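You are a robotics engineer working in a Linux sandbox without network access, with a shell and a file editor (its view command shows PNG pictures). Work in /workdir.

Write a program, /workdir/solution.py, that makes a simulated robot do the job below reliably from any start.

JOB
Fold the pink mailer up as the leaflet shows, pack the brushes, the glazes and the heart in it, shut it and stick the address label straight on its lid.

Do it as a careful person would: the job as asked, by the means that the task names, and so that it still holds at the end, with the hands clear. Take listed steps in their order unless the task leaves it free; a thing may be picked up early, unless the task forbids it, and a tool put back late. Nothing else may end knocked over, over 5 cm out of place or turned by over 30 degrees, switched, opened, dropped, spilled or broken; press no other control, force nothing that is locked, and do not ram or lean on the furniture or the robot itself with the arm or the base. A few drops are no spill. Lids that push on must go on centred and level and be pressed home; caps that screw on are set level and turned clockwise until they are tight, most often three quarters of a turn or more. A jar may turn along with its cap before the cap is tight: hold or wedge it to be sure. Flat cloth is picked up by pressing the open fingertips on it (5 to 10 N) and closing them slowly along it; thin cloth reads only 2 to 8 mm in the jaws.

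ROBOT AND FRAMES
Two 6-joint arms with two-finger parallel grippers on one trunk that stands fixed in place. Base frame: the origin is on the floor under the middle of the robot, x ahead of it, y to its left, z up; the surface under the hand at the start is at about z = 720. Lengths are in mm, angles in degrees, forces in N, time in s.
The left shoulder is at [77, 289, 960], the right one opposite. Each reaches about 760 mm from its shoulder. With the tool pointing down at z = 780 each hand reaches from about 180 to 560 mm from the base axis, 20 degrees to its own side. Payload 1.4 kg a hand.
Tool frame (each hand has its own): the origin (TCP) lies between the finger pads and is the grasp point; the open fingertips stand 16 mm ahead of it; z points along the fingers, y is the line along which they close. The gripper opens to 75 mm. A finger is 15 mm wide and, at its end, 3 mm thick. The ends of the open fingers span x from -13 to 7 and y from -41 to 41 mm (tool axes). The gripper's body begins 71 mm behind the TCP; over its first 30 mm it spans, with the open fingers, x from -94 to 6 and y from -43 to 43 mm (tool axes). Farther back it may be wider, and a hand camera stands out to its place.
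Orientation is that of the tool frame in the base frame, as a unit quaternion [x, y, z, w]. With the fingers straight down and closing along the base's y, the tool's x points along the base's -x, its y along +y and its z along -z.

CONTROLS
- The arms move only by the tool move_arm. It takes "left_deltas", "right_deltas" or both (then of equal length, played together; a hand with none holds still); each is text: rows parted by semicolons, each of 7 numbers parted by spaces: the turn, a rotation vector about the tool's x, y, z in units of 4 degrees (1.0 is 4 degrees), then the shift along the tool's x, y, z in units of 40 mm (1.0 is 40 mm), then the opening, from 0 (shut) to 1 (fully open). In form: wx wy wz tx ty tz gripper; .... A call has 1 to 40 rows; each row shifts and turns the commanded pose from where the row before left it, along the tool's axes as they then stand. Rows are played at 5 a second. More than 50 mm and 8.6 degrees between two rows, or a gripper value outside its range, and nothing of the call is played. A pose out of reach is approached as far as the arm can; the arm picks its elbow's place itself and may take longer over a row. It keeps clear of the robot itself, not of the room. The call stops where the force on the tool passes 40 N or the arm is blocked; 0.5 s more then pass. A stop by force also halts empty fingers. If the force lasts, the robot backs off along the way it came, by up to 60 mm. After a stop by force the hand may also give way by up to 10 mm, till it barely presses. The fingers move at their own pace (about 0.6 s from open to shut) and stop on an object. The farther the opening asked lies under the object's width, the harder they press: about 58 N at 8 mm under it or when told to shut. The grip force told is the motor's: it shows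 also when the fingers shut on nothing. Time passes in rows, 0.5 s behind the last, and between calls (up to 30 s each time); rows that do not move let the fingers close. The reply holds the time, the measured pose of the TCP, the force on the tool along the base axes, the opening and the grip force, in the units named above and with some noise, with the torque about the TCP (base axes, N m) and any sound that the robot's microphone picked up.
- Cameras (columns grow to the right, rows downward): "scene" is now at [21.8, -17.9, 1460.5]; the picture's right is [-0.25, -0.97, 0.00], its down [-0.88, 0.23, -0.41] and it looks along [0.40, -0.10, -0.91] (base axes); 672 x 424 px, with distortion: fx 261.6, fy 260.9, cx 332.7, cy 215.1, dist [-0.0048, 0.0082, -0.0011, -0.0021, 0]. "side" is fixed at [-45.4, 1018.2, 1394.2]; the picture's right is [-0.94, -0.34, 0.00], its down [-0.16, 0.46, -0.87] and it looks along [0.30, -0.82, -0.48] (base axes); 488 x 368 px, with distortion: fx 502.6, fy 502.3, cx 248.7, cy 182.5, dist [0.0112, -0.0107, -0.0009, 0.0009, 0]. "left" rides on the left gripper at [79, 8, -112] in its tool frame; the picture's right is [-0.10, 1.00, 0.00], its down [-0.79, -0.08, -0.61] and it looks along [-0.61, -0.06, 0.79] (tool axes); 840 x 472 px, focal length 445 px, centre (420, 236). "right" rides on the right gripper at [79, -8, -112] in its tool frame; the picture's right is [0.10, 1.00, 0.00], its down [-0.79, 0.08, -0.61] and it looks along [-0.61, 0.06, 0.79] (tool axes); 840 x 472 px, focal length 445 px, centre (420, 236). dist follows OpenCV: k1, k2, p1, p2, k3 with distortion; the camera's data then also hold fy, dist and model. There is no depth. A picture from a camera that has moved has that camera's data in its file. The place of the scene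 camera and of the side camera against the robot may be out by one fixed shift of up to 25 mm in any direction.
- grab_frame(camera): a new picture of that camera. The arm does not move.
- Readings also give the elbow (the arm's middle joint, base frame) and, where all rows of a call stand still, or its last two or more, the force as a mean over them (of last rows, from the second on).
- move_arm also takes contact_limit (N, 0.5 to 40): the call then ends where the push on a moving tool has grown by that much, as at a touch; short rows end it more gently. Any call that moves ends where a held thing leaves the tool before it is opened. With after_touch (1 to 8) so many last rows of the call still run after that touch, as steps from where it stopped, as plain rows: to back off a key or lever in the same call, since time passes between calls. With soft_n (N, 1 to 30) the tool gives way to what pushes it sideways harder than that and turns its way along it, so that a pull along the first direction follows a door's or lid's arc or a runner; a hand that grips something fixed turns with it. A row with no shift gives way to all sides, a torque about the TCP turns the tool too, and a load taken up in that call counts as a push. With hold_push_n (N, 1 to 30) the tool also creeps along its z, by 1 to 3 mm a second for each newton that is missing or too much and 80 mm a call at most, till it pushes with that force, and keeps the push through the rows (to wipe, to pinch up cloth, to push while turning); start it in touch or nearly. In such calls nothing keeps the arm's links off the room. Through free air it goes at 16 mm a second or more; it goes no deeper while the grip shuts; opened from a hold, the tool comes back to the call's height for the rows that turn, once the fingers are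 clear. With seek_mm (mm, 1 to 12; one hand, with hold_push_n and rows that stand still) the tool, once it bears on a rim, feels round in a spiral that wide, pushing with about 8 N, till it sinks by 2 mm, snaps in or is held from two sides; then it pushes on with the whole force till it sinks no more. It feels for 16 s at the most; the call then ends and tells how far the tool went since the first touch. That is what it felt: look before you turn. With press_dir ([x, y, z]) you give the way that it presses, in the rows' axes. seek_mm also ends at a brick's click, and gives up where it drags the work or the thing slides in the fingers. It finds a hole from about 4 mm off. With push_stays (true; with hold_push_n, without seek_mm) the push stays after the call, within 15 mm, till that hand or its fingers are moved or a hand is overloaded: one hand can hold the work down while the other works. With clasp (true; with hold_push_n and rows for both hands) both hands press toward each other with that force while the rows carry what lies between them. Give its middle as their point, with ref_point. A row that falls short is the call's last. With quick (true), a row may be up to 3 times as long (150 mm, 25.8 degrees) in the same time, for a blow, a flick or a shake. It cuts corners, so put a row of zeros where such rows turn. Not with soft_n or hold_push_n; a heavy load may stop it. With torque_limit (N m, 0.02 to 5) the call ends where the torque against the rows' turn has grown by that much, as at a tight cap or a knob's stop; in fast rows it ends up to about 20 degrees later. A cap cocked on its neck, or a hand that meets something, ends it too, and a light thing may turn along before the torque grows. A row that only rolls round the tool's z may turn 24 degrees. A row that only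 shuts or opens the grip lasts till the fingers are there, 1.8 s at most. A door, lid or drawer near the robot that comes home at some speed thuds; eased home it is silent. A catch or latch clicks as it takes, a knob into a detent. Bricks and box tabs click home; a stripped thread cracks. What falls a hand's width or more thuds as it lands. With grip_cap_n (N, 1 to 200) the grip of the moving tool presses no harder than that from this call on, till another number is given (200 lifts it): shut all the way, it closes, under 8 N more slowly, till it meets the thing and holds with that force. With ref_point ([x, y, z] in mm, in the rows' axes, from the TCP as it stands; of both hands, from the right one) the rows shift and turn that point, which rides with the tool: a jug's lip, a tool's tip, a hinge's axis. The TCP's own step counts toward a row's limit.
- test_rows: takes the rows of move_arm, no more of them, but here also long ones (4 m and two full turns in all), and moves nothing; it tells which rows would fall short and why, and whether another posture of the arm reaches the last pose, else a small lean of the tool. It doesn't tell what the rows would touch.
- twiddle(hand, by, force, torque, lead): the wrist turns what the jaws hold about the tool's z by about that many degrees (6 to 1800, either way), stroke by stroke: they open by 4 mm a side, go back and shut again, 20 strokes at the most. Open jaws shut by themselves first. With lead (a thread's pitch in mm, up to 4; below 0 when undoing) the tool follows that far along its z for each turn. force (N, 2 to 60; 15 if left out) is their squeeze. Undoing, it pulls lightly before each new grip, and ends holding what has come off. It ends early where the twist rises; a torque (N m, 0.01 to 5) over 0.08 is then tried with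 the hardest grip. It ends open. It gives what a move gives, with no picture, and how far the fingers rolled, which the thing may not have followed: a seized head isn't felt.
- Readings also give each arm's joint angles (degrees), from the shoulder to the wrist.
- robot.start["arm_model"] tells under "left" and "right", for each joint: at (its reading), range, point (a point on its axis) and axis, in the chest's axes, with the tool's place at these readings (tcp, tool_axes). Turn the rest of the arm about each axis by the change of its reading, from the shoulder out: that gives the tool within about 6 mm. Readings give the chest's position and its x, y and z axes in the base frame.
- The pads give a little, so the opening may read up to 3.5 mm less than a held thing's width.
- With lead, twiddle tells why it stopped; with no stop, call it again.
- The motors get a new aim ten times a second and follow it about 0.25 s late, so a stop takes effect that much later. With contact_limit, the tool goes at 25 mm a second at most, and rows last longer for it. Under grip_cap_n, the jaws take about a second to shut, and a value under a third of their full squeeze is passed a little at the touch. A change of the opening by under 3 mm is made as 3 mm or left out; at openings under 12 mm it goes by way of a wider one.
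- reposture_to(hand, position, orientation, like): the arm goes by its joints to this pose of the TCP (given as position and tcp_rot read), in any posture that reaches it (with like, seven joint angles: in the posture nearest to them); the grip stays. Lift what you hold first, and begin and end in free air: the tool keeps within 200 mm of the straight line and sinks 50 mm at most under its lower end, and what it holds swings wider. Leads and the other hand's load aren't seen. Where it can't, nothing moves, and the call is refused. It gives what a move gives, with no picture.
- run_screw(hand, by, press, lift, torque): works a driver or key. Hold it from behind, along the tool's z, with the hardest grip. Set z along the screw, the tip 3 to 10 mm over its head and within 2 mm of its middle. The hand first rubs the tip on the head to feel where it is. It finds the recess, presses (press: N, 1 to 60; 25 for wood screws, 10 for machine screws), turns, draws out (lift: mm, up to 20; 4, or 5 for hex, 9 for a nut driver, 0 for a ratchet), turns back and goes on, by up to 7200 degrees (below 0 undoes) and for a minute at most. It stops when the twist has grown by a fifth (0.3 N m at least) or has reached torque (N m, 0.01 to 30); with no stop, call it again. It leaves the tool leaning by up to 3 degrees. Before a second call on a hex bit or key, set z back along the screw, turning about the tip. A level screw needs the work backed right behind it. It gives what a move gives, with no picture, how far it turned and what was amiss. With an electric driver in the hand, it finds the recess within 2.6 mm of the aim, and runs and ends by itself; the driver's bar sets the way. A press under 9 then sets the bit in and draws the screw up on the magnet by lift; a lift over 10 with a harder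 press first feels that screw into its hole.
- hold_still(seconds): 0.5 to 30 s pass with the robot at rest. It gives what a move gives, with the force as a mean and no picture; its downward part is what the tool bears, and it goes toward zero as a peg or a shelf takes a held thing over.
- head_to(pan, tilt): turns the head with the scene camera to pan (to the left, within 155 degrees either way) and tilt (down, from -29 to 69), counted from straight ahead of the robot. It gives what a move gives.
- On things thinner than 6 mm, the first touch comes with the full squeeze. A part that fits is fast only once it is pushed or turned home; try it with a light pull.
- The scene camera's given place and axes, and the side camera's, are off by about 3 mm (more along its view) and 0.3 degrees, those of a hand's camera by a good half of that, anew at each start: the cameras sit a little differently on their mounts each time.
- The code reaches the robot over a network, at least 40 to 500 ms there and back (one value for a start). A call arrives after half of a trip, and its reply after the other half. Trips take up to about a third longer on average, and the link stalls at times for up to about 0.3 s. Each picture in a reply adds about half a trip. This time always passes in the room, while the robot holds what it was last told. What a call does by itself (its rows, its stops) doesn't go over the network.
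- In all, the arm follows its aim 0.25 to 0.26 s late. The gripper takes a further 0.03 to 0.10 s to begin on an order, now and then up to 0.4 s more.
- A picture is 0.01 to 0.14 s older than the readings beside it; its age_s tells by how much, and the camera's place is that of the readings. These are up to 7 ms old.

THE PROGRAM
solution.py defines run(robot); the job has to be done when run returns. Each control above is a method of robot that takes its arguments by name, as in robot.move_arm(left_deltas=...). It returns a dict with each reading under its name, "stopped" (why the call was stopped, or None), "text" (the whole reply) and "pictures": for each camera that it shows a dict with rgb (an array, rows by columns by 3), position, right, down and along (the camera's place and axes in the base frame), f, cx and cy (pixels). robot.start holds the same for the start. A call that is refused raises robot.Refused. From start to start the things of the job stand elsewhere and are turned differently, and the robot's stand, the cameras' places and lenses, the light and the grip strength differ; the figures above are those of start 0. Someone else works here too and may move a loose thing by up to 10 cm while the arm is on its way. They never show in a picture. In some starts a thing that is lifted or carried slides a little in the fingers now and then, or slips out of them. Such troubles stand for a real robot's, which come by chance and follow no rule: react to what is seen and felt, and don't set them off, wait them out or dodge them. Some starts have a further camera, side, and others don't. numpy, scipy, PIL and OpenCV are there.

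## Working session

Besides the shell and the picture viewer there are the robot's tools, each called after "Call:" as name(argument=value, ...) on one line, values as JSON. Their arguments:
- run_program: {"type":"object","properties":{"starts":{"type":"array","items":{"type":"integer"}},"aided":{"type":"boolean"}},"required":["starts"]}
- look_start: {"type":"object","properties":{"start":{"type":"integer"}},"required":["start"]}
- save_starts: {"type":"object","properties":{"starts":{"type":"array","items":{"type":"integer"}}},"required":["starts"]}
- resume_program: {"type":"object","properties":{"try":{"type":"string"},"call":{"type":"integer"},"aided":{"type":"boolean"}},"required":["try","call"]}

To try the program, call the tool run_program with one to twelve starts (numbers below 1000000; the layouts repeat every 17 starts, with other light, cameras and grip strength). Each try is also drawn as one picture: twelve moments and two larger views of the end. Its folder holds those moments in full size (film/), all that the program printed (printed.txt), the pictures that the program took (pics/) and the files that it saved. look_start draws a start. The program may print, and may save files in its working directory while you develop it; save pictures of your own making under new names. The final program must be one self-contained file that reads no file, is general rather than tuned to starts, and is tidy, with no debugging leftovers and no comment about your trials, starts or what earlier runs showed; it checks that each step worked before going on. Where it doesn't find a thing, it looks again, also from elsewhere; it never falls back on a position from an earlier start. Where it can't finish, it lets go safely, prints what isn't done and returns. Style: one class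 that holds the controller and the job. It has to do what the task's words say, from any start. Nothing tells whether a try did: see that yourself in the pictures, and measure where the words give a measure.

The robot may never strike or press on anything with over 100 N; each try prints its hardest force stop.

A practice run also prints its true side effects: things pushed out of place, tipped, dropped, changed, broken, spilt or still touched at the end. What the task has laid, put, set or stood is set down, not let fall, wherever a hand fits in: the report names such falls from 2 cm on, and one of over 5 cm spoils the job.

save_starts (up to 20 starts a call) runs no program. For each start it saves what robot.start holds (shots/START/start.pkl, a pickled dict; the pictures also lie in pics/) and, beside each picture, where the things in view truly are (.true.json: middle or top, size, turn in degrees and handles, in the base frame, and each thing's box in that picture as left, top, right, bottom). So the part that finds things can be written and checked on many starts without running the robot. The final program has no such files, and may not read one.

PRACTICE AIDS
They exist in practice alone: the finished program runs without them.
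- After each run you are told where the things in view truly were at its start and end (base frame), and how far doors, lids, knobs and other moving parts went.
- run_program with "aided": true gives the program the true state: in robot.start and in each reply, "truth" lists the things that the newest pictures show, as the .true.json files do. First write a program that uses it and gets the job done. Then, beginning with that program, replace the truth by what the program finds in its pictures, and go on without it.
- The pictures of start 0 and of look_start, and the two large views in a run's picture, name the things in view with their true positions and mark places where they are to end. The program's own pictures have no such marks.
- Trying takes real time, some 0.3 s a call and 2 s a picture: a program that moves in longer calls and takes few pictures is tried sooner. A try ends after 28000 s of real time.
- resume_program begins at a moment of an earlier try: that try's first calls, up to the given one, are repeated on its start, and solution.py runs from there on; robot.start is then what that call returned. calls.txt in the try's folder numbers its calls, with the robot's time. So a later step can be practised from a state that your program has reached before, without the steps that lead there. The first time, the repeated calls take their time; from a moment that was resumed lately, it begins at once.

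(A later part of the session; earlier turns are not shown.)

```bash
cd /workdir && wc -l dev/c*.py dev/harness.py && cat dev/c8_label.py && cat dev/e35.py
```

```text
  258 dev/c0_head.py
  122 dev/c1_arm.py
  182 dev/c2_see.py
  107 dev/c3_move.py
  171 dev/c4_plan.py
  360 dev/c5_fold.py
  105 dev/c6_lid.py
   62 dev/c7_pack.py
   48 dev/c8_label.py
   94 dev/harness.py
 1509 total

    # ------------------------------------------------------------ the label

    def lay_label(self, hand, place, reach, flip):
        """Sets the far end of the label down, and rolls the rest down while the other hand pins that end."""
        helper, s = OTHER[hand], SIDE[hand]

        def plan(pitch):
            poses = []
            for chord, lift in ((pitch + 3, 25), (pitch + 3, 6), (pitch, 0), (0.7 * pitch, 0), (0.4 * pitch, 0), (9, 0)):
                length = reach * (1 - np.radians(pitch - chord) ** 2 / 10)
                tip = np.array([0, 38, lift]) + rx(-chord) @ [0, -length, 0]
                poses.append(place @ pose(tip, rx(-90 - pitch) @ rz(flip)) @ pose([-1.5, 0, -TIP]))
            return poses

        pitch, = self.choose(hand, plan, [(36, 40, 62)], [dict(opening=10, touch='card')] * 6)
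        self.note('lay', hand, [pitch])
        path = plan(pitch)

        def pin(twist, forward, leftward):
            T = self.standing(place[:3, :3] @ tilted(forward, leftward, twist), apply(place, [0, 26, 0]))
            return [pose([0, 0, 30]) @ T, T]

        values = self.choose(helper, pin, [(-180, 90, 180), (-45, -s * 25, 45), (-45, -10, 30)],
                             [dict(opening=0, touch='card')] * 2, avoid=self.occupied(hand, path[-1:], 14))
        self.note('pin', helper, values)
        above, T = pin(*values)
        self.go(hand, path[0])
        self.move(hand, path[1], step=6)
        self.settle(hand)
        lab(self, 'near')
        for k in range(2, 6):
            self.move(hand, path[k], step=4, firm=False)
            lab(self, 'down%d' % k)
        self.go(helper, above, 0)
        self.move(helper, pose([0, 0, 4]) @ T, step=8)
        self.settle(helper, tries=1)
        self.move(helper, T, push=[0, 0, -8])
        lab(self, 'pinned')
        self.mark('pinned')
        self.move(hand, opening=14)
        lab(self, 'opened')
        for back in (6, 14, 24, 40):
            self.move(hand, pose(place[:3, :3] @ [0, -back, back / 5]) @ path[-1], step=3, firm=False)
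            lab(self, 'back%d' % back)
        self.move(hand, self.arms[hand].goal @ pose([0, 0, -30]), step=10)
        self.rest(hand)
        self.let_go(helper)
CK='/workdir/runs/049_start8/ck_label_held.pkl'
def lab(j,tag):
    j.snap('right'); t=j.robot.truth['address label']; T=j.tool('right'); I=inverse(j.G)
    print('#%d'%j.robot.n,tag,apply(I,t['centre']),'yaw',t['yaw'],'tilt',t['tilt'],t['foot_top_z'],{k:v for k,v in t.items() if k not in('name','box','centre','yaw','tilt','foot_top_z','size')},'tip',apply(I@T,[1.5,0,TIP]),'o%.1f'%j.arms['right'].opening,j.arms['right'].force)
def experiment(j):
    j.WHY=0.6; j.G=j.box()@pose([22,60,CARD]); print(j.x[:3])
    j.lay_label('right',j.G,69.5,0)
    j.look('right',j.G[:3,3],j.G[:3,:3]@[-1,0.4,-0.6]); lab(j,'end')
```

Call:
resume_program(try="049_start8", call=41, aided=true)

```text
start 8: the program ran to its end; ended at 111 s after 32 calls; force stops 0; side effects: kit label is still touched; picture: runs/051_start8/film.png
truly, at the start (base frame, mm): pink mailer middle [375.0, -1.0, 721.0], turned -76.0 degrees; brushes middle [533.0, 399.0, 738.0], turned -58.0 degrees; pink mailer inside top [379.0, 0.0, 723.0], turned -76.0 degrees; glazes middle [471.0, 357.0, 739.0], turned -53.0 degrees; heart middle [419.0, 298.0, 738.0], turned -62.0 degrees; address label middle [413.0, -312.0, 795.0], turned -116.0 degrees; label feeder middle [453.0, -332.0, 757.0], turned -116.0 degrees; pink mailer left inner wall middle [326.0, 192.0, 721.0], turned to 0.0 degrees (shut 90.0, open 0.0); pink mailer left wall top middle [334.0, 159.0, 721.0], turned to -0.0 degrees (shut 90.0, open 0.0); pink mailer left outer wall middle [343.0, 125.0, 721.0], turned to -0.0 degrees (shut 90.0, open 0.0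); pink mailer left back ear middle [432.0, 139.0, 721.0], turned to 0.0 degrees (shut 90.0, open 0.0); pink mailer left front ear middle [259.0, 94.0, 721.0], turned to -0.0 degrees (shut 90.0, open 0.0); goods board middle [471.0, 357.0, 725.0], turned -56.0 degrees; pink mailer right inner wall middle [425.0, -194.0, 721.0], turned to 0.0 degrees (shut 90.0, open 0.0); pink mailer right front ear middle [319.0, -140.0, 721.0], turned to -0.0 degrees (shut 90.0, open 0.0); pink mailer left lid wing middle [523.0, 151.0, 721.0], turned to 0.0 degrees (shut 90.0, open 0.0)
truly, at the end (base frame, mm): pink mailer middle [375.0, -1.0, 721.0], turned -76.0 degrees; brushes middle [533.0, 399.0, 738.0], turned -58.0 degrees; pink mailer inside top [379.0, 0.0, 723.0], turned -76.0 degrees; glazes middle [471.0, 357.0, 739.0], turned -53.0 degrees; heart middle [419.0, 298.0, 738.0], turned -62.0 degrees; address label middle [438.0, -6.0, 723.0], turned -76.0 degrees; pink mailer back wall middle [463.0, 21.0, 721.0], turned to -0.0 degrees (shut 90.0, open 0.0); pink mailer lid middle [549.0, 43.0, 722.0], turned to 0.0 degrees (shut 90.0, open 0.0); pink mailer right back ear middle [491.0, -97.0, 722.0], turned to 0.0 degrees (shut 90.0, open 0.0); pink mailer right lid wing middle [577.0, -64.0, 722.0], turned to 0.0 degrees (shut 90.0, open 0.0); pink mailer left back ear middle [431.0, 138.0, 722.0], turned to 0.0 degrees (shut 90.0, open 0.0); pink mailer right outer wall middle [407.0, -127.0, 721.0], turned to 0.0 degrees (shut 90.0, open 0.0); pink mailer front wall middle [287.0, -24.0, 722.0], turned to 0.0 degrees (shut 90.0, open 0.0); pink mailer left lid wing middle [522.0, 150.0, 722.0], turned to 0.0 degrees (shut 90.0, open 0.0); pink mailer right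 wall top middle [416.0, -161.0, 722.0], turned to -0.0 degrees (shut 90.0, open 0.0); pink mailer left outer wall middle [343.0, 125.0, 722.0], turned to 0.0 degrees (shut 90.0, open 0.0)
truly, parts that move: pink mailer left inner wall turns from 90 (shut) to 0 (open) degrees: 0 at the start, 0 to 0 on the way, 0 at the end; pink mailer left wall top turns from 90 (shut) to 0 (open) degrees: -0 at the start, -0 to -0 on the way, -0 at the end; pink mailer left outer wall turns from 90 (shut) to 0 (open) degrees: -0 at the start, -0 to -0 on the way, 0 at the end; pink mailer left back ear turns from 90 (shut) to 0 (open) degrees: 0 at the start, 0 to 0 on the way, 0 at the end; pink mailer left front ear turns from 90 (shut) to 0 (open) degrees: -0 at the start, -0 to -0 on the way, -0 at the end; pink mailer right inner wall turns from 90 (shut) to 0 (open) degrees: 0 at the start, 0 to 0 on the way, -0 at the end; pink mailer right front ear turns from 90 (shut) to 0 (open) degrees: -0 at the start, -0 to -0 on the way, 0 at the end; pink mailer left lid wing turns from 90 (shut) to 0 (open) degrees: 0 at the start, 0 to 0 on the way, 0 at the end
[375.  -1. -76.]
lay right [42.8] room 1.04
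pin left [135.   -5.4  -3. ] room 1.15
#47 near [-2.2 11.3 32.5] yaw -77.0 tilt 46 [728.0, 783.0] {} tip [ 0.3 -9.5 55.9] o0.2 [ 0.6  1.7 -1.4]
#49 down2 [-2.2 11.3 26.5] yaw -76.0 tilt 42 [723.0, 775.0] {} tip [  0.8 -11.7  47.6] o0.2 [-0.3 -0.4  1.4]
#51 down3 [-1.4  6.  19.5] yaw -76.0 tilt 28 [723.0, 761.0] {} tip [  0.8 -21.2  34.2] o0.2 [-0.1 -1.5  1.8]
#53 down4 [-2.2  3.1 12.5] yaw -76.0 tilt 11 [723.0, 748.0] {} tip [  0.2 -25.8  20.6] o0.2 [1.4 0.2 1.1]
#55 down5 [-2.2  3.1  9.5] yaw -76.0 tilt 1 [723.0, 741.0] {} tip [ -0.1 -26.5  13.3] o0.2 [-0.2 -0.7  1.9]
#60 pinned [-2.2  3.1  9.5] yaw -76.0 tilt 1 [723.0, 741.0] {} tip [ -0.1 -26.4  13.3] o0.2 [ 0.5 -0.9  0.7]
MARK pinned call 60
#62 opened [-1.7  0.9  6.5] yaw -76.0 tilt 1 [723.0, 735.0] {} tip [ -0.1 -26.4  12.8] o14.0 [-0.2 -0.3  1.8]
#64 back6 [-1.9 -0.1  4.5] yaw -76.0 tilt 1 [723.0, 730.0] {} tip [ -0. -32.  12.] o14.0 [ 0.5 -0.2 -0.9]
#66 back14 [-1.9 -0.1  0.5] yaw -76.0 tilt 1 [723.0, 724.0] {} tip [ -0.5 -40.8  12.5] o14.0 [ 0.6  1.5 -2. ]
#68 back24 [-1.9 -0.1  0.5] yaw -76.0 tilt 1 [723.0, 724.0] {} tip [  0.  -51.1  13.8] o14.0 [ 1.7  0.8 -1. ]
#70 back40 [-1.9 -0.1  0.5] yaw -76.0 tilt 1 [723.0, 724.0] {} tip [  0.2 -68.   17.4] o14.0 [ 1.1  1.5 -1.9]
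  !72 ['right hand out of reach, approached as far as the arm can: row 6 (row 6: the arm would meet the other arm; short by 4.0 mm and 0.0 degrees)']
FAILED an arm was stopped: out of reach [('experiment', 1516), ('lay_label', 1414), ('rest', 809), ('go', 799), ('drive', 611), ('<genexpr>', 611), ('send', 1438), ('send', 620)] room 1.1466013555587438
box[375, -1, 721] y-76 t0
```

View /workdir/runs/051_start8/film.png

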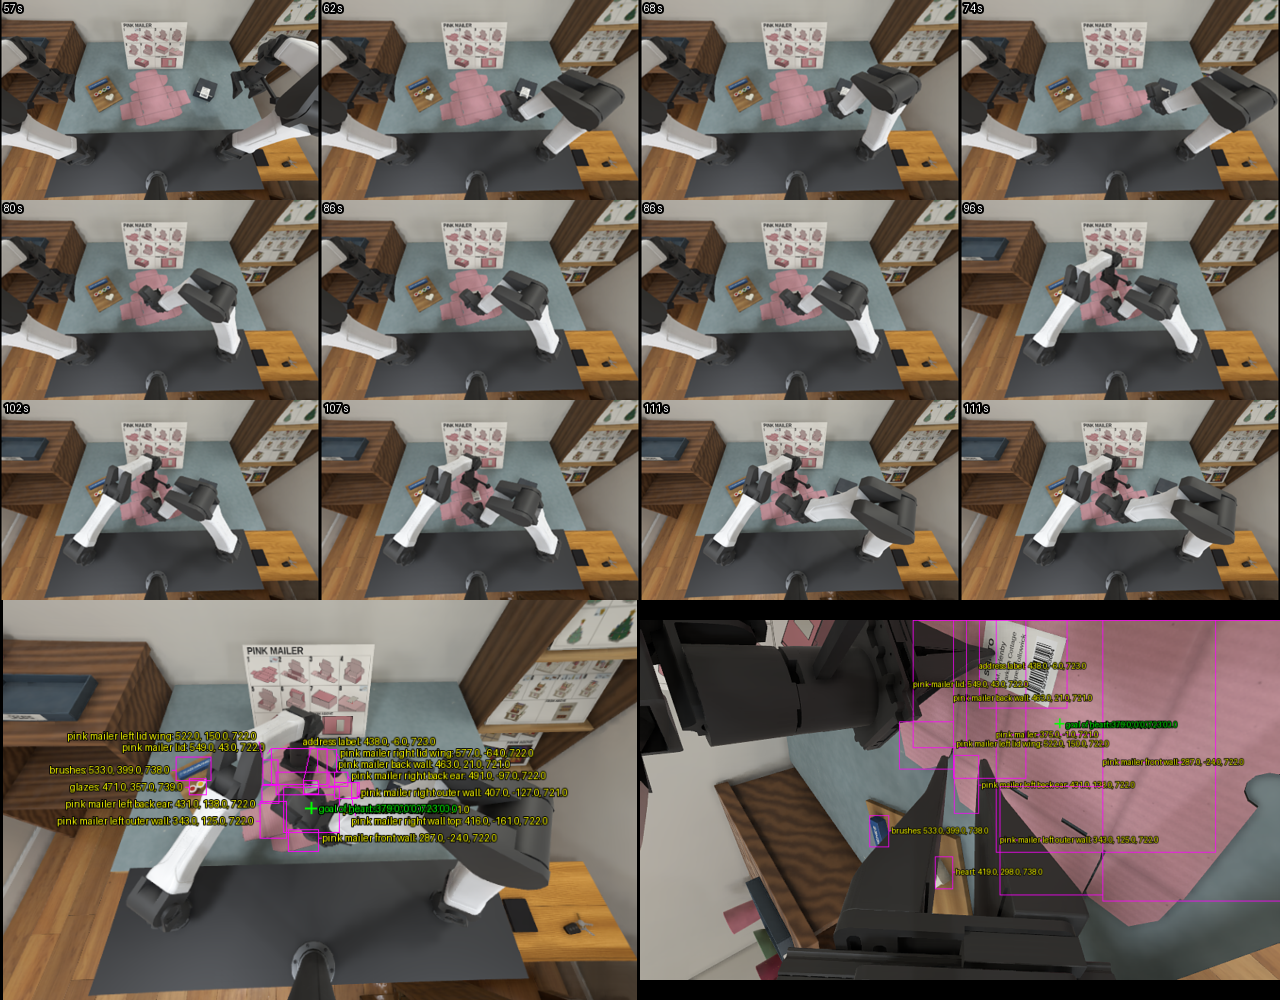

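```bash
cd /workdir && cat dev/c0_head.py
```

```text
"""Fold a roll-end mailer, pack it, shut it and label it, with two soft arms and their cameras."""
from types import SimpleNamespace

import cv2
import numpy as np
from scipy.ndimage import map_coordinates
from scipy.spatial.distance import cdist
from scipy.spatial.transform import Rotation

HANDS = ('left', 'right')
OTHER = {'left': 'right', 'right': 'left'}
SIDE = {'left': -1, 'right': 1}     # sign of the mailer's X on each hand's side
TABLE = 720.0                       # height of the table top
CARD = 2.5                          # thickness of the card
TIP = 16.0                          # the fingertips stand this far ahead of the TCP
PINCH = 56.0                        # the opening with which the fingers come down over a standing panel
DOWN = np.diag([-1.0, 1.0, -1.0])   # tool pointing down, camera toward the robot
STIFFNESS = np.array([80, 80, 80, 10, 10, 10.0])            # of the joints, N m a radian
FRICTION = np.array([0.2, 0.6, 0.48, 0.25, 0.2, 0.22])      # degrees by which the joints trail
# A finger from its tip backward: z, the x of its sloping back, its thickness. Its front is at x = 7.
FINGER = ((16, -4, 2), (8, -11, 3.5), (0, -18, 5), (-9, -27, 7), (-19, -38, 11), (-30, -50, 15),
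          (-38, -72, 18), (-46, -95, 21), (-58, -95, 22))


class Failed(Exception):
    """A step of the job could not be done."""


# ---------------------------------------------------------------- geometry

def unit(v):
    v = np.asarray(v, float)
    return v / np.linalg.norm(v)


def turn(vector):
    """Rotation matrix of a rotation vector in degrees."""
    return cv2.Rodrigues(np.radians(np.asarray(vector, float)))[0]


def rx(a):
    return turn([a, 0, 0])


def ry(a):
    return turn([0, a, 0])


def rz(a):
    return turn([0, 0, a])


def rotvec(R):
    return np.degrees(Rotation.from_matrix(R).as_rotvec())


def pose(p=(0, 0, 0), R=np.eye(3)):
    T = np.eye(4)
    T[:3, :3], T[:3, 3] = R, p
    return T


def inverse(T):
    return pose(-T[:3, :3].T @ T[:3, 3], T[:3, :3].T)


def about(point, R):
    """The motion that turns by R about a point."""
    return pose(point - R @ point, R)


def apply(T, points):
    return np.asarray(points, float) @ T[:3, :3].T + T[:3, 3]


def nudge(v):
    return pose(v[:3], turn(v[3:6]))


def difference(A, B):
    """Shift and turn that lead from pose B to pose A, along the outer axes."""
    return np.r_[A[:3, 3] - B[:3, 3], rotvec(A[:3, :3] @ B[:3, :3].T)]


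def blend(A, B, share):
    d = difference(B, A) * share
    return pose(A[:3, 3] + d[:3], turn(d[3:]) @ A[:3, :3])


def between(A, B, step, swing):
    """Poses after A up to B, at most `step` mm and `swing` degrees apart."""
    d = difference(B, A)
    n = int(max(1, np.ceil(np.linalg.norm(d[:3]) / step), np.ceil(np.linalg.norm(d[3:]) / swing)))
    return [blend(A, B, i / n) for i in range(1, n + 1)]


def wrap(angle, period=360.0):
    return (angle + period / 2) % period - period / 2


def project(cam, T, points):
    """Pixels and depths of points, seen by a camera at pose T."""
    c = (points - T[:3, 3]) @ T[:3, :3]
    depth = np.maximum(c[..., 2], 1.0)
    x, y = c[..., 0] / depth, c[..., 1] / depth
    if cam.dist is not None:
        k1, k2, p1, p2, k3 = cam.dist
        r2 = np.minimum(x * x + y * y, 4.0)
        k = 1 + r2 * (k1 + r2 * (k2 + r2 * k3))
        x, y = (x * k + 2 * p1 * x * y + p2 * (r2 + 2 * x * x),
                y * k + 2 * p2 * x * y + p1 * (r2 + 2 * y * y))
    return np.stack([cam.fx * x + cam.cx, cam.fy * y + cam.cy], -1), c[..., 2]


def sample(image, uv, outside=np.nan):
    return map_coordinates(image, [uv[..., 1], uv[..., 0]], order=1, cval=outside)


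def prism(T, outline, low, high):
    """A convex, anticlockwise outline drawn out along the z of a frame."""
    corners = np.array(outline, float)
    edges = np.roll(corners, -1, 0) - corners
    normals = edges[:, ::-1] * [1, -1] / np.linalg.norm(edges, axis=1)[:, None]
    return SimpleNamespace(T=T, normals=normals, limits=(normals * corners).sum(1), low=low, high=high)


def block(T, length, width, low, high):
    return prism(T, np.array([(1, -1), (1, 1), (-1, 1), (-1, -1)]) * [length / 2, width / 2], low, high)


def distance(solid, points):
    p = (points - solid.T[:3, 3]) @ solid.T[:3, :3]
    across = (p[..., :2] @ solid.normals.T - solid.limits).max(-1)
    up = np.maximum(solid.low - p[..., 2], p[..., 2] - solid.high)
    return np.where((across > 0) & (up > 0), np.hypot(across, up), np.maximum(across, up))


PLATE = block(pose([-20, 0, 0]), 410, 1000, 785, 918)       # the slab that the arms stand on, with their margin


def tilted(forward, leftward, twist):
    """The tool pointing down, twisted about the vertical, its fingers then swung forward and to the left."""
    return turn([leftward, -forward, 0]) @ rz(twist) @ DOWN


def hand_shape(opening):
    """Balls (x, y, z, radius) that cover the hand, in the tool's frame."""
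    balls = [(x, s * (opening / 2 + y), z, 0)
             for z, back, thick in FINGER for x in np.linspace(back, 7, 2 + int(-back / 24))
             for s in (-1, 1) for y in (0, thick)]
    balls += [(x, y, -62, 6) for x in (-89, -45, 0) for y in (-44, 44)]
    balls += [(x, y, -84, 15) for x in (-79, -44, -9) for y in (-28, 0, 28)]
    balls += [(-44, 0, -118, 34), (-44, 0, -142, 34), (10, 0, -122, 16), (45, 0, -125, 18), (76, 0, -122, 26)]
    return np.array(balls, float)


SHUT_TIP = np.array([(x, s * np.interp(-z, -np.array(FINGER)[:, 0], np.array(FINGER)[:, 2]), z)
                     for z in np.arange(TIP, -46, -2) for s in (-1, 1)
                     for x in (7, np.interp(-z, -np.array(FINGER)[:, 0], np.array(FINGER)[:, 1]))])


# ---------------------------------------------------------------- the mailer
# Its frame: origin on the table under the middle of the floor, X to the right, Y toward the lid.

def make_panels():
    """Each panel: parent, a point on its crease, the crease's direction, outline in the flat blank."""
    def whole(half):
        return half + [(-x, y) for x, y in half[::-1]]

    panels = {
        'floor': (None, (0, 0), (1, 0), whole([(98.2, -59), (98.2, 59)])),
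        'front': ('floor', (0, -59), (-1, 0),
                  whole([(4, -111.5), (9, -115.5), (11, -121.9), (95, -121.9), (95, -59)])),
        'back': ('floor', (0, 59), (1, 0), whole([(95, 59), (95, 122)])),
        'lid': ('back', (0, 122), (1, 0), whole([(87.7, 122), (87.7, 236.5)])),
        'flap': ('lid', (0, 236.5), (1, 0),
                 whole([(82.7, 236.5), (82.7, 273), (80, 283), (72, 291.3), (61, 294.2)])),
    }
    ear = [(95, 62), (146, 62), (150, 66), (150, 104), (124, 118.3), (95, 120)]
    for hand, s in SIDE.items():
        for name, parent, x, outline in (
                ('front ear', 'front', 95, [(x, -y) for x, y in ear[::-1]]),
                ('back ear', 'back', 95, ear),
                ('outer', 'floor', 98.2, [(98.2, -60.5), (161.2, -60.5), (161.2, 60.5), (98.2, 60.5)]),
                ('top', hand + ' outer', 161.2,
                 [(161.2, -56.7), (168.2, -56.4), (168.2, 56.4), (161.2, 56.7)]),
                ('inner', hand + ' top', 168.2,
                 [(168.2, -56.4), (229.3, -53.5), (229.3, 53.5), (168.2, 56.4)]),
                ('wing', 'lid', 87.7, [(87.7, 124), (97, 126.3), (105, 130), (115, 138), (128.3, 152.7),
                                       (141.1, 174.5), (141.1, 212), (87.7, 230.5)])):
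            panels[f'{hand} {name}'] = (parent, (s * x, 0), (0, -s), [(s * u, v) for u, v in outline][::s])
    return panels


def rim_points(outline, spacing=4.0):
    """Points along an anticlockwise outline, with their outward normals."""
    points, normals = [], []
    corners = np.array(outline, float)
    for a, b in zip(corners, np.roll(corners, -1, 0)):
        length = np.linalg.norm(b - a)
        d = (b - a) / length
        for t in np.linspace(2, length - 2, int(length / spacing)):
            points.append([*(a + d * t), CARD / 2])
            normals.append([d[1], -d[0], 0])
    return np.array(points), np.array(normals)


PANELS = make_panels()
CREASES = [name for name in PANELS if name != 'floor']
HULLS = {name: prism(None, cv2.convexHull(np.float32(panel[3]))[:, 0], 0, CARD) for name, panel in PANELS.items()}
RIMS = {name: rim_points(panel[3]) for name, panel in PANELS.items()}


def crease_frame(name):
    """A frame on a panel's crease in the flat blank: x along the crease, y across the panel."""
    _, point, axis, _ = PANELS[name]
    return pose([*point, CARD / 2], rz(np.degrees(np.arctan2(axis[1], axis[0]))))


def spring(name, angle):
    """The torque in N mm with which a crease resists being bent this far for the first time."""
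    length = np.ptp(apply(inverse(crease_frame(name)), [(*p, 0) for p in PANELS[name][3]])[:, 0])
    return 0.017 * length * (8.4 + 0.4 * angle)


def panel_poses(angles):
    """For each panel the motion that takes it from the flat blank to its place at these crease angles."""
    poses = {'floor': np.eye(4)}
    for name in CREASES:
        parent, point, axis, _ = PANELS[name]
        R = turn(np.array([*axis, 0]) * angles.get(name, 0.0))
        poses[name] = poses[parent] @ about(np.array([*point, CARD / 2]), R)
    return poses


# The goods: their measures (the jaws close across the width), where along their length they are gripped, and in the
# tray their turn, the row in which they are set down and the row to which they are then nudged.
GOODS = {
    'brushes': SimpleNamespace(length=130, width=28, height=16, handle=0, yaw=0, row=10, end=43.5),
    'glazes': SimpleNamespace(length=112, width=26, height=18, handle=0, yaw=0, row=1, end=16.5),
    'heart': SimpleNamespace(length=49, width=54, height=17, handle=-10, yaw=90, row=-25, end=None),
}


# ---------------------------------------------------------------- what is estimated
# One Gaussian estimate holds the mailer's place and creases and the errors of the cameras and arms.

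BOX = slice(0, 3)
FOLDS = slice(3, 3 + len(CREASES))
ERRORS = {'scene': slice(FOLDS.stop, FOLDS.stop + 6),
          'left': slice(FOLDS.stop + 6, FOLDS.stop + 26),
          'right': slice(FOLDS.stop + 26, FOLDS.stop + 46)}
STATES = ERRORS['right'].stop
SCENE_SPREAD = [12, 12, 15, 0.3, 0.3, 0.3]
# An arm's errors: six joint offsets, shift and tilt of its base, the camera's mount, sag of the wrist.
ARM_SPREAD = [0.7, 0.8, 0.6, 3, 2.5, 3, 9, 4, 2, 0.5, 0.6, 1.5, 1.5, 2.5, 0.2, 0.2, 0.2, 0.02, 0.2, 0.4]
SHOT_SPREAD = [0.4, 0.4, 0.4, 0.08, 0.08, 0.08]     # what differs from one picture to the next
```

```bash
cd /workdir && cat dev/c1_arm.py dev/c2_see.py
```

```text
class Packer:
    """The controller of the two arms, and the job."""

    def __init__(self, robot):
        self.robot = robot
        self.random = np.random.default_rng(0)
        self.things = {}
        self.arms = {hand: self.read_model(robot.start, hand) for hand in HANDS}
        self.take(robot.start)
        self.x = np.zeros(STATES)
        spread = np.zeros(STATES)
        spread[ERRORS['scene']] = SCENE_SPREAD
        for hand in HANDS:
            spread[ERRORS[hand]] = ARM_SPREAD
        self.P = np.diag(np.maximum(spread, 0.01) ** 2)
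        for hand, arm in self.arms.items():
            arm.grip = min(1.0, arm.opening / 75)
            self.resync(hand)

    # ------------------------------------------------------------ kinematics

    @staticmethod
    def read_model(start, hand):
        """The arm's measures, from its joints as they stand when all of them read zero."""
        model, used = start['arm_model'][hand], [0, 1, 3, 4, 5, 6]
        T, p = pose(start['chest position']), []
        for i in used:
            p.append(apply(T, model['point'][i]))
            T = T @ about(np.array(model['point'][i]), turn(unit(model['axis'][i]) * -model['at'][i]))
        tcp, fore = apply(T, model['tcp']), p[3] - p[2]
        return SimpleNamespace(
            limits=np.array(model['range'])[used], base=np.r_[p[0][:2], p[1][2]],
            links=np.array([p[1][0] - p[0][0], p[2][2] - p[1][2], np.linalg.norm(fore), p[5][2] - p[3][2]]),
            bend=np.arctan2(-fore[0], fore[2]), wrist=np.array([p[5][0] - tcp[0], 0, -abs(tcp[1] - p[4][1])]),
            q=None, way=np.zeros(6), cargo=np.zeros((0, 4)))

    def take(self, reply):
        """Keeps the readings of a reply."""
        self.reply = reply
        for hand, arm in self.arms.items():
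            q = np.array(reply[hand + '_joint angles'])[[0, 1, 3, 4, 5, 6]]
            if arm.q is not None:
                arm.way = np.where(np.abs(q - arm.q) > 0.25, np.sign(q - arm.q), arm.way)
            arm.q = q
            arm.read = pose(reply[hand + '_position'], Rotation.from_quat(reply[hand + '_tcp_rot']).as_matrix())
            arm.opening = reply[hand + '_opening']
            arm.force = np.array(reply[hand + '_contact_force'])

    def chain(self, hand, q):
        """The tool's pose and the joints' places and axes, for one or many sets of joint angles."""
        arm, s = self.arms[hand], SIDE[hand]
        a = np.moveaxis(np.radians(q), -1, 0)[..., None]
        up, sin, cos = np.array([0, 0, 1.0]), np.sin(a), np.cos(a)
        out, side = cos[0] * [1, 0, 0] + sin[0] * [0, s, 0], cos[0] * [0, s, 0] - sin[0] * [1, 0, 0]
        points = [arm.base + 0 * out, arm.base + arm.links[0] * out]
        for length, pitch in zip(arm.links[1:], (a[1], a[1] + a[2] - arm.bend, a[1] + a[2] + a[3])):
            link, across = np.sin(pitch) * out + np.cos(pitch) * up, np.cos(pitch) * out - np.sin(pitch) * up
            points.append(points[-1] + length * link)
        z = sin[4] * link + cos[4] * side
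        x = cos[5] * across - sin[5] * (cos[4] * link - sin[4] * side)
        T = np.zeros(z.shape[:-1] + (4, 4))
        T[..., :3, :3] = np.stack([x, np.cross(z, x), z], -1)
        T[..., :3, 3], T[..., 3, 3] = points[-1] - T[..., :3, :3] @ arm.wrist, 1
        return T, np.stack(points + points[-1:], -2), s * np.stack([up + 0 * z, side, side, side, across, z], -2)

    def solve(self, hand, T):
        """Joint angles for one or many poses, and how many degrees are left to the nearest limit."""
        arm, mirror = self.arms[hand], np.array([1, SIDE[hand], 1])
        w = (T[..., :3, 3] + T[..., :3, :3] @ arm.wrist - arm.base) * mirror
        q1 = np.arctan2(w[..., 1], w[..., 0])
        (xo, xs, xu), (zo, zs, zu) = [
            (v[..., 0] * np.cos(q1) + v[..., 1] * np.sin(q1), v[..., 1] * np.cos(q1) - v[..., 0] * np.sin(q1), v[..., 2])
            for v in (T[..., :3, 0] * mirror, T[..., :3, 2] * mirror)]
        q5, pitch = np.arccos(np.clip(zs, -1, 1)), np.arctan2(zo, zu) % (2 * np.pi)
        sin, cos = np.sin(pitch), np.cos(pitch)
        q6 = np.arctan2(xs * np.sin(q5) - (xo * sin + xu * cos) * zs, xo * cos - xu * sin)
        offset, upper, fore, last = arm.links
        r, h = np.hypot(w[..., 0], w[..., 1]) - offset - last * sin, w[..., 2] - last * cos
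        span = (r * r + h * h - upper ** 2 - fore ** 2) / (2 * upper * fore)
        elbow = np.arccos(np.clip(span, -1, 1))
        q2 = np.arctan2(r, h) - np.arctan2(fore * np.sin(elbow), upper + fore * np.cos(elbow))
        q = np.degrees(np.stack([q1, q2, elbow + arm.bend, pitch - q2 - elbow - arm.bend, q5, q6], -1))
        margin = np.minimum(q - arm.limits[:, 0], arm.limits[:, 1] - q).min(-1)
        return q, np.minimum(margin, (0.97 - span) * 100)

    def load(self, hand, q):
        """Roughly the torques of the arm's own weight about its joints, in N m."""
        T, p, axes = self.chain(hand, q)
        torque = np.zeros(6)
        for centre, mass, last in (((p[1] + p[2]) / 2, 1.4, 2), ((p[2] + p[3]) / 2, 1.0, 3),
                                   (p[4] - 40 * SIDE[hand] * axes[4], 0.8, 4), (apply(T, [-44, 0, -100]), 0.7, 6)):
            moment = np.cross(centre - p[:last], [0, 0, -0.00981 * mass])
            torque[:last] += (moment * axes[:last]).sum(1)
        return torque - [0, 10, 5, 0.5, 0, 0]

    def flaws(self, hand, errors, load, way=0.0):
        """How the arm's base truly stands, and what the joints truly have beyond their readings."""
        sag = load * [0, 0.035 + errors[17], 0, 0.7 + errors[18], 0.4 + errors[19], 0]
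        play = way * np.array([0.11, 0.03, 0, 0.01, 0.05, 0.04])
        tilt = turn([errors[9] - 0.35 * SIDE[hand], errors[10] - 1.0, 0])
        return pose(errors[6:9]) @ about(self.arms[hand].base - [0, 0, 41], tilt), errors[:6] + sag - play

    def offset(self, hand, q, errors=None, way=0.0, load=None):
        """The motion that leads from where the tool is read to where it truly is."""
        base, more = self.flaws(hand, self.x[ERRORS[hand]] if errors is None else errors,
                                self.load(hand, q) if load is None else load, way)
        true, read = self.chain(hand, np.array([q + more, q]))[0]
        return base @ true @ inverse(read)

    def tool(self, hand):
        """The best estimate of where the tool truly is."""
        arm = self.arms[hand]
        return self.offset(hand, arm.q, way=arm.way) @ arm.read

    def joints_for(self, hand, goal):
        """Joint readings at which the tool truly is at the goal, and the margin to the limits."""
        errors = self.x[ERRORS[hand]]
        q, margin = self.solve(hand, inverse(self.flaws(hand, errors, np.zeros(6))[0]) @ goal)
        q = q - self.flaws(hand, errors, self.load(hand, q - errors[:6]))[1]
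        return q, self.solve(hand, self.chain(hand, q)[0])[1] if margin > -3 else margin
    # ------------------------------------------------------------ pictures

    def shot(self, name):
        """A new picture, with its camera's data and the measures of colour that are used."""
        return self.develop(name, self.robot.grab_frame(camera=name)['pictures'][name])

    def develop(self, name, picture):
        R = Rotation.from_matrix(np.array([picture[k] for k in ('right', 'down', 'along')]).T).as_matrix()
        rgb = cv2.GaussianBlur(picture['rgb'].astype(np.float32), (0, 0), 0.8)
        light = rgb.mean(-1)
        cam = SimpleNamespace(
            name=name, told=pose(picture['position'], R), fx=picture['f'], fy=picture.get('fy', picture['f']),
            cx=picture['cx'], cy=picture['cy'], dist=picture.get('dist'), raw=picture['rgb'], rgb=rgb,
            light=light, pink=(rgb[..., 0] + rgb[..., 2] - 2 * rgb[..., 1]) / (light + 8))
        if name in HANDS:
            arm = self.arms[name]
            cam.q, cam.way, cam.load = arm.q, arm.way, self.load(name, arm.q)
        cam.hidden = self.robot_mask(cam)
        return cam

    def camera(self, cam, x=None):
        """The true pose of a picture's camera."""
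        e = (self.x if x is None else x)[ERRORS[cam.name]]
        if cam.name == 'scene':
            return pose(cam.told[:3, 3] + e[:3], turn(e[3:]) @ cam.told[:3, :3])
        return self.offset(cam.name, cam.q, e, cam.way, cam.load) @ cam.told @ nudge(e[11:17])

    def robot_mask(self, cam):
        """Where the robot may hide things in a picture."""
        T, mask = self.camera(cam), np.zeros(cam.light.shape, np.uint8)
        for hand, arm in self.arms.items():
            if hand != cam.name:
                p = self.chain(hand, arm.q)[1]
                for a, b in ((p[0], p[2]), (p[2], p[3]), (p[3], p[4])):
                    for centre in np.linspace(a, b, 12):
                        uv, depth = project(cam, T, centre)
                        if depth > 60 and np.abs(uv).max() < 3000:
                            cv2.circle(mask, (int(uv[0]), int(uv[1])), int(cam.fx * 62 / depth), 1, -1)
        return mask.astype(np.float32)

    # ------------------------------------------------------------ following the mailer

    def box(self, x=None):
        x = self.x if x is None else x
        return pose([x[0], x[1], TABLE], rz(x[2]))

    def angles(self, x=None):
        return dict(zip(CREASES, (self.x if x is None else x)[FOLDS]))

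    def assume(self, index, value, spread):
        """Replaces one entry of the estimate."""
        self.x[index] = value
        self.P[index, :] = self.P[:, index] = 0
        self.P[index, index] = spread ** 2

    def expect(self, angles, spread):
        for name, angle in angles.items():
            self.assume(FOLDS.start + CREASES.index(name), angle, spread)

    def loosen(self, shift, swing):
        """Allows for the mailer having slid."""
        self.P[BOX, BOX] += np.diag([shift, shift, swing]) ** 2.0

    def silhouette(self, cam, T, poses):
        """The mailer as a camera at T, in the mailer's frame, would see it."""
        mask = np.zeros(cam.light.shape, np.uint8)
        for name, panel in PANELS.items():
            for z in (0.0, CARD):
                uv, depth = project(cam, T, apply(poses[name], [(*p, z) for p in panel[3]]))
                if depth.min() > 10:
                    cv2.fillPoly(mask, [np.round(uv * 8).astype(np.int32)], 1, shift=3)
        return mask.astype(np.float32)

    def outline(self, cam, T, poses):
        """Points of the mailer's outline in a picture: panel, place in the blank, pixel and normal."""
        mask, found = self.silhouette(cam, T, poses), []
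        for k, name in enumerate(PANELS):
            points, normals = RIMS[name]
            eye = apply(inverse(poses[name]), T[:3, 3])
            points = points + [0, 0, CARD / 2 * np.sign(eye[2] - CARD / 2)]
            uv, depth = project(cam, T, apply(poses[name], points))
            along = project(cam, T, apply(poses[name], points + np.cross(normals, [0, 0, 1])))[0] - uv
            out = project(cam, T, apply(poses[name], points + normals))[0] - uv
            n = np.c_[along[:, 1], -along[:, 0]] / (np.linalg.norm(along, axis=1)[:, None] + 1e-9)
            n *= np.sign((n * out).sum(1))[:, None]
            gap = (2 + 3.5 * cam.fx / np.maximum(depth, 30))[:, None]
            keep = ((depth > 30) & (sample(mask, uv + n * gap, 1) < 0.1) & (sample(mask, uv + n * 2 * gap, 1) < 0.1)
                    & (sample(mask, uv - n * 3, 0) > 0.9) & (sample(cam.hidden, uv, 1) < 0.1))
            found.append((np.full(keep.sum(), k), points[keep], uv[keep], n[keep]))
        return [np.concatenate(part) for part in zip(*found)]

    @staticmethod
    def pink_edges(cam, uv, n, reach):
        """Along each normal the nearest step from pink to something that is neither pink nor the robot."""
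        widest = np.ceil(reach.max())
        t = np.arange(-widest - 3, widest + 3.1, 0.5)
        line = uv[:, None] + n[:, None] * t[None, :, None]
        pink, light = sample(cam.pink, line), sample(cam.light, line)
        inner, outer, t = pink[:, :-12], pink[:, 12:], t[6:-6]
        step = (pink * light)[:, 4:-8] - (pink * light)[:, 8:-4]
        good = ((inner > 0.15) & (inner - outer > 0.2) & (outer < 0.12) & (light[:, 12:] > 0.55 * light[:, :-12])
                & (np.abs(t) <= reach[:, None]))
        score = np.where(good, step * (1 - 0.4 * np.abs(t) / reach[:, None]), 0)
        best = np.nan_to_num(score).argmax(1)
        return score[np.arange(len(best)), best] > 4, uv + n * t[best][:, None]

    def track(self, cams, rounds=9):
        """Fits the estimate to the mailer's outline in pictures. Returns how many points agree."""
        size = STATES + 6 * len(cams)
        start = np.r_[self.x, np.zeros(size - STATES)]
        prior = np.diag(np.r_[np.zeros(STATES), np.tile(SHOT_SPREAD, len(cams))] ** 2)
        prior[:STATES, :STATES] = self.P
        x, P, known, agree = start.copy(), prior, np.linalg.inv(prior), 0
        for turn_no in range(rounds):
            H, g, agree = known.copy(), known @ (start - x), 0
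            for k, cam in enumerate(cams):
                own = slice(STATES + 6 * k, STATES + 6 * k + 6)
                panel, points, uv, n, J = self.outline_slopes(cam, x, own)
                if len(uv) == 0:
                    continue
                doubt = np.sqrt(np.einsum('ij,jk,ik->i', J, prior, J))
                reach = np.clip(2.5 * doubt * 0.62 ** turn_no, 3, 70)
                found, seen = self.pink_edges(cam, uv, n, reach)
                miss = ((seen - uv) * n).sum(1)
                weight = found / (1 + (miss / (0.35 * reach)) ** 2) / np.maximum(1.5, 0.3 * reach) ** 2
                H += J.T @ (J * weight[:, None])
                g += J.T @ (weight * miss)
                agree += int((found & (np.abs(miss) < 1.5)).sum())
            P = np.linalg.inv(H)
            x += P @ g
        self.x, self.P = x[:STATES], P[:STATES, :STATES]
        return agree

    def outline_slopes(self, cam, x, own):
        """The outline at an estimate, and how far it moves along its normals with each entry."""
        def view(x):
            return inverse(self.box(x)) @ self.camera(cam, x) @ nudge(x[own])

        T, poses = view(x), panel_poses(self.angles(x))
        panel, points, uv, n = self.outline(cam, T, poses)
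        frames = np.array(list(poses.values()))[panel]
        places = np.einsum('nij,nj->ni', frames[:, :3, :3], points) + frames[:, :3, 3]
        J = np.zeros((len(uv), len(x)))
        for i in np.r_[BOX, ERRORS[cam.name], own]:
            other = x.copy()
            other[i] += 0.01
            J[:, i] = ((project(cam, view(other), places)[0] - uv) * n).sum(1) / 0.01
        for k, name in enumerate(PANELS):
            while PANELS[name][0] and (panel == k).any():
                parent, point, axis, _ = PANELS[name]
                axis, arm = poses[parent][:3, :3] @ [*axis, 0], places[panel == k] - apply(poses[parent], [*point, 1])
                moved = project(cam, T, places[panel == k] + np.radians(0.1) * np.cross(axis, arm))[0]
                J[panel == k, FOLDS.start + CREASES.index(name)] = ((moved - uv[panel == k]) * n[panel == k]).sum(1) * 10
                name = parent
        return panel, points, uv, n, J

    def top_view(self, cam, image, frame, half, scale, height=0.0):
        """A picture redrawn as seen from above, on a plane of a frame; `scale` is mm a pixel."""
        X, Y = np.meshgrid(np.arange(-half[0], half[0] + 0.1, scale), np.arange(-half[1], half[1] + 0.1, scale))
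        uv, depth = project(cam, self.camera(cam), apply(frame, np.stack([X, Y, np.full_like(X, height)], -1)))
        uv[depth < 20] = -99
        uv = np.clip(uv, -99, 9999).astype(np.float32)
        return cv2.remap(image, uv[..., 0], uv[..., 1], cv2.INTER_LINEAR)

    def search_blank(self, cam):
        """The place and turn of the flat blank, sought over the whole table."""
        frame, half, scale = pose([400, 0, TABLE]), (620, 780), 5.0
        vote = np.where(cam.pink > 0.17, 1.0, np.where(cam.light > 75, -1.0, 0.0)) * (1 - cam.hidden)
        view = self.top_view(cam, vote.astype(np.float32), frame, half, scale)
        best = (-1.0, None)
        for yaw in range(0, 360, 3):
            shape = np.zeros((129, 129), np.uint8)
            for panel in PANELS.values():
                corners = np.array(panel[3]) @ rz(yaw)[:2, :2].T / scale + 64
                cv2.fillPoly(shape, [np.round(corners * 8).astype(np.int32)], 1, shift=3)
            shape = 2.0 * shape - cv2.dilate(shape, np.ones((9, 9)))
            _, score, _, (u, v) = cv2.minMaxLoc(cv2.matchTemplate(view, shape.astype(np.float32), cv2.TM_CCORR))
            if score / np.abs(shape).sum() > best[0]:
                best = (score / np.abs(shape).sum(),
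                        [400 - half[0] + (u + 64) * scale, -half[1] + (v + 64) * scale, wrap(yaw)])
        return best
```

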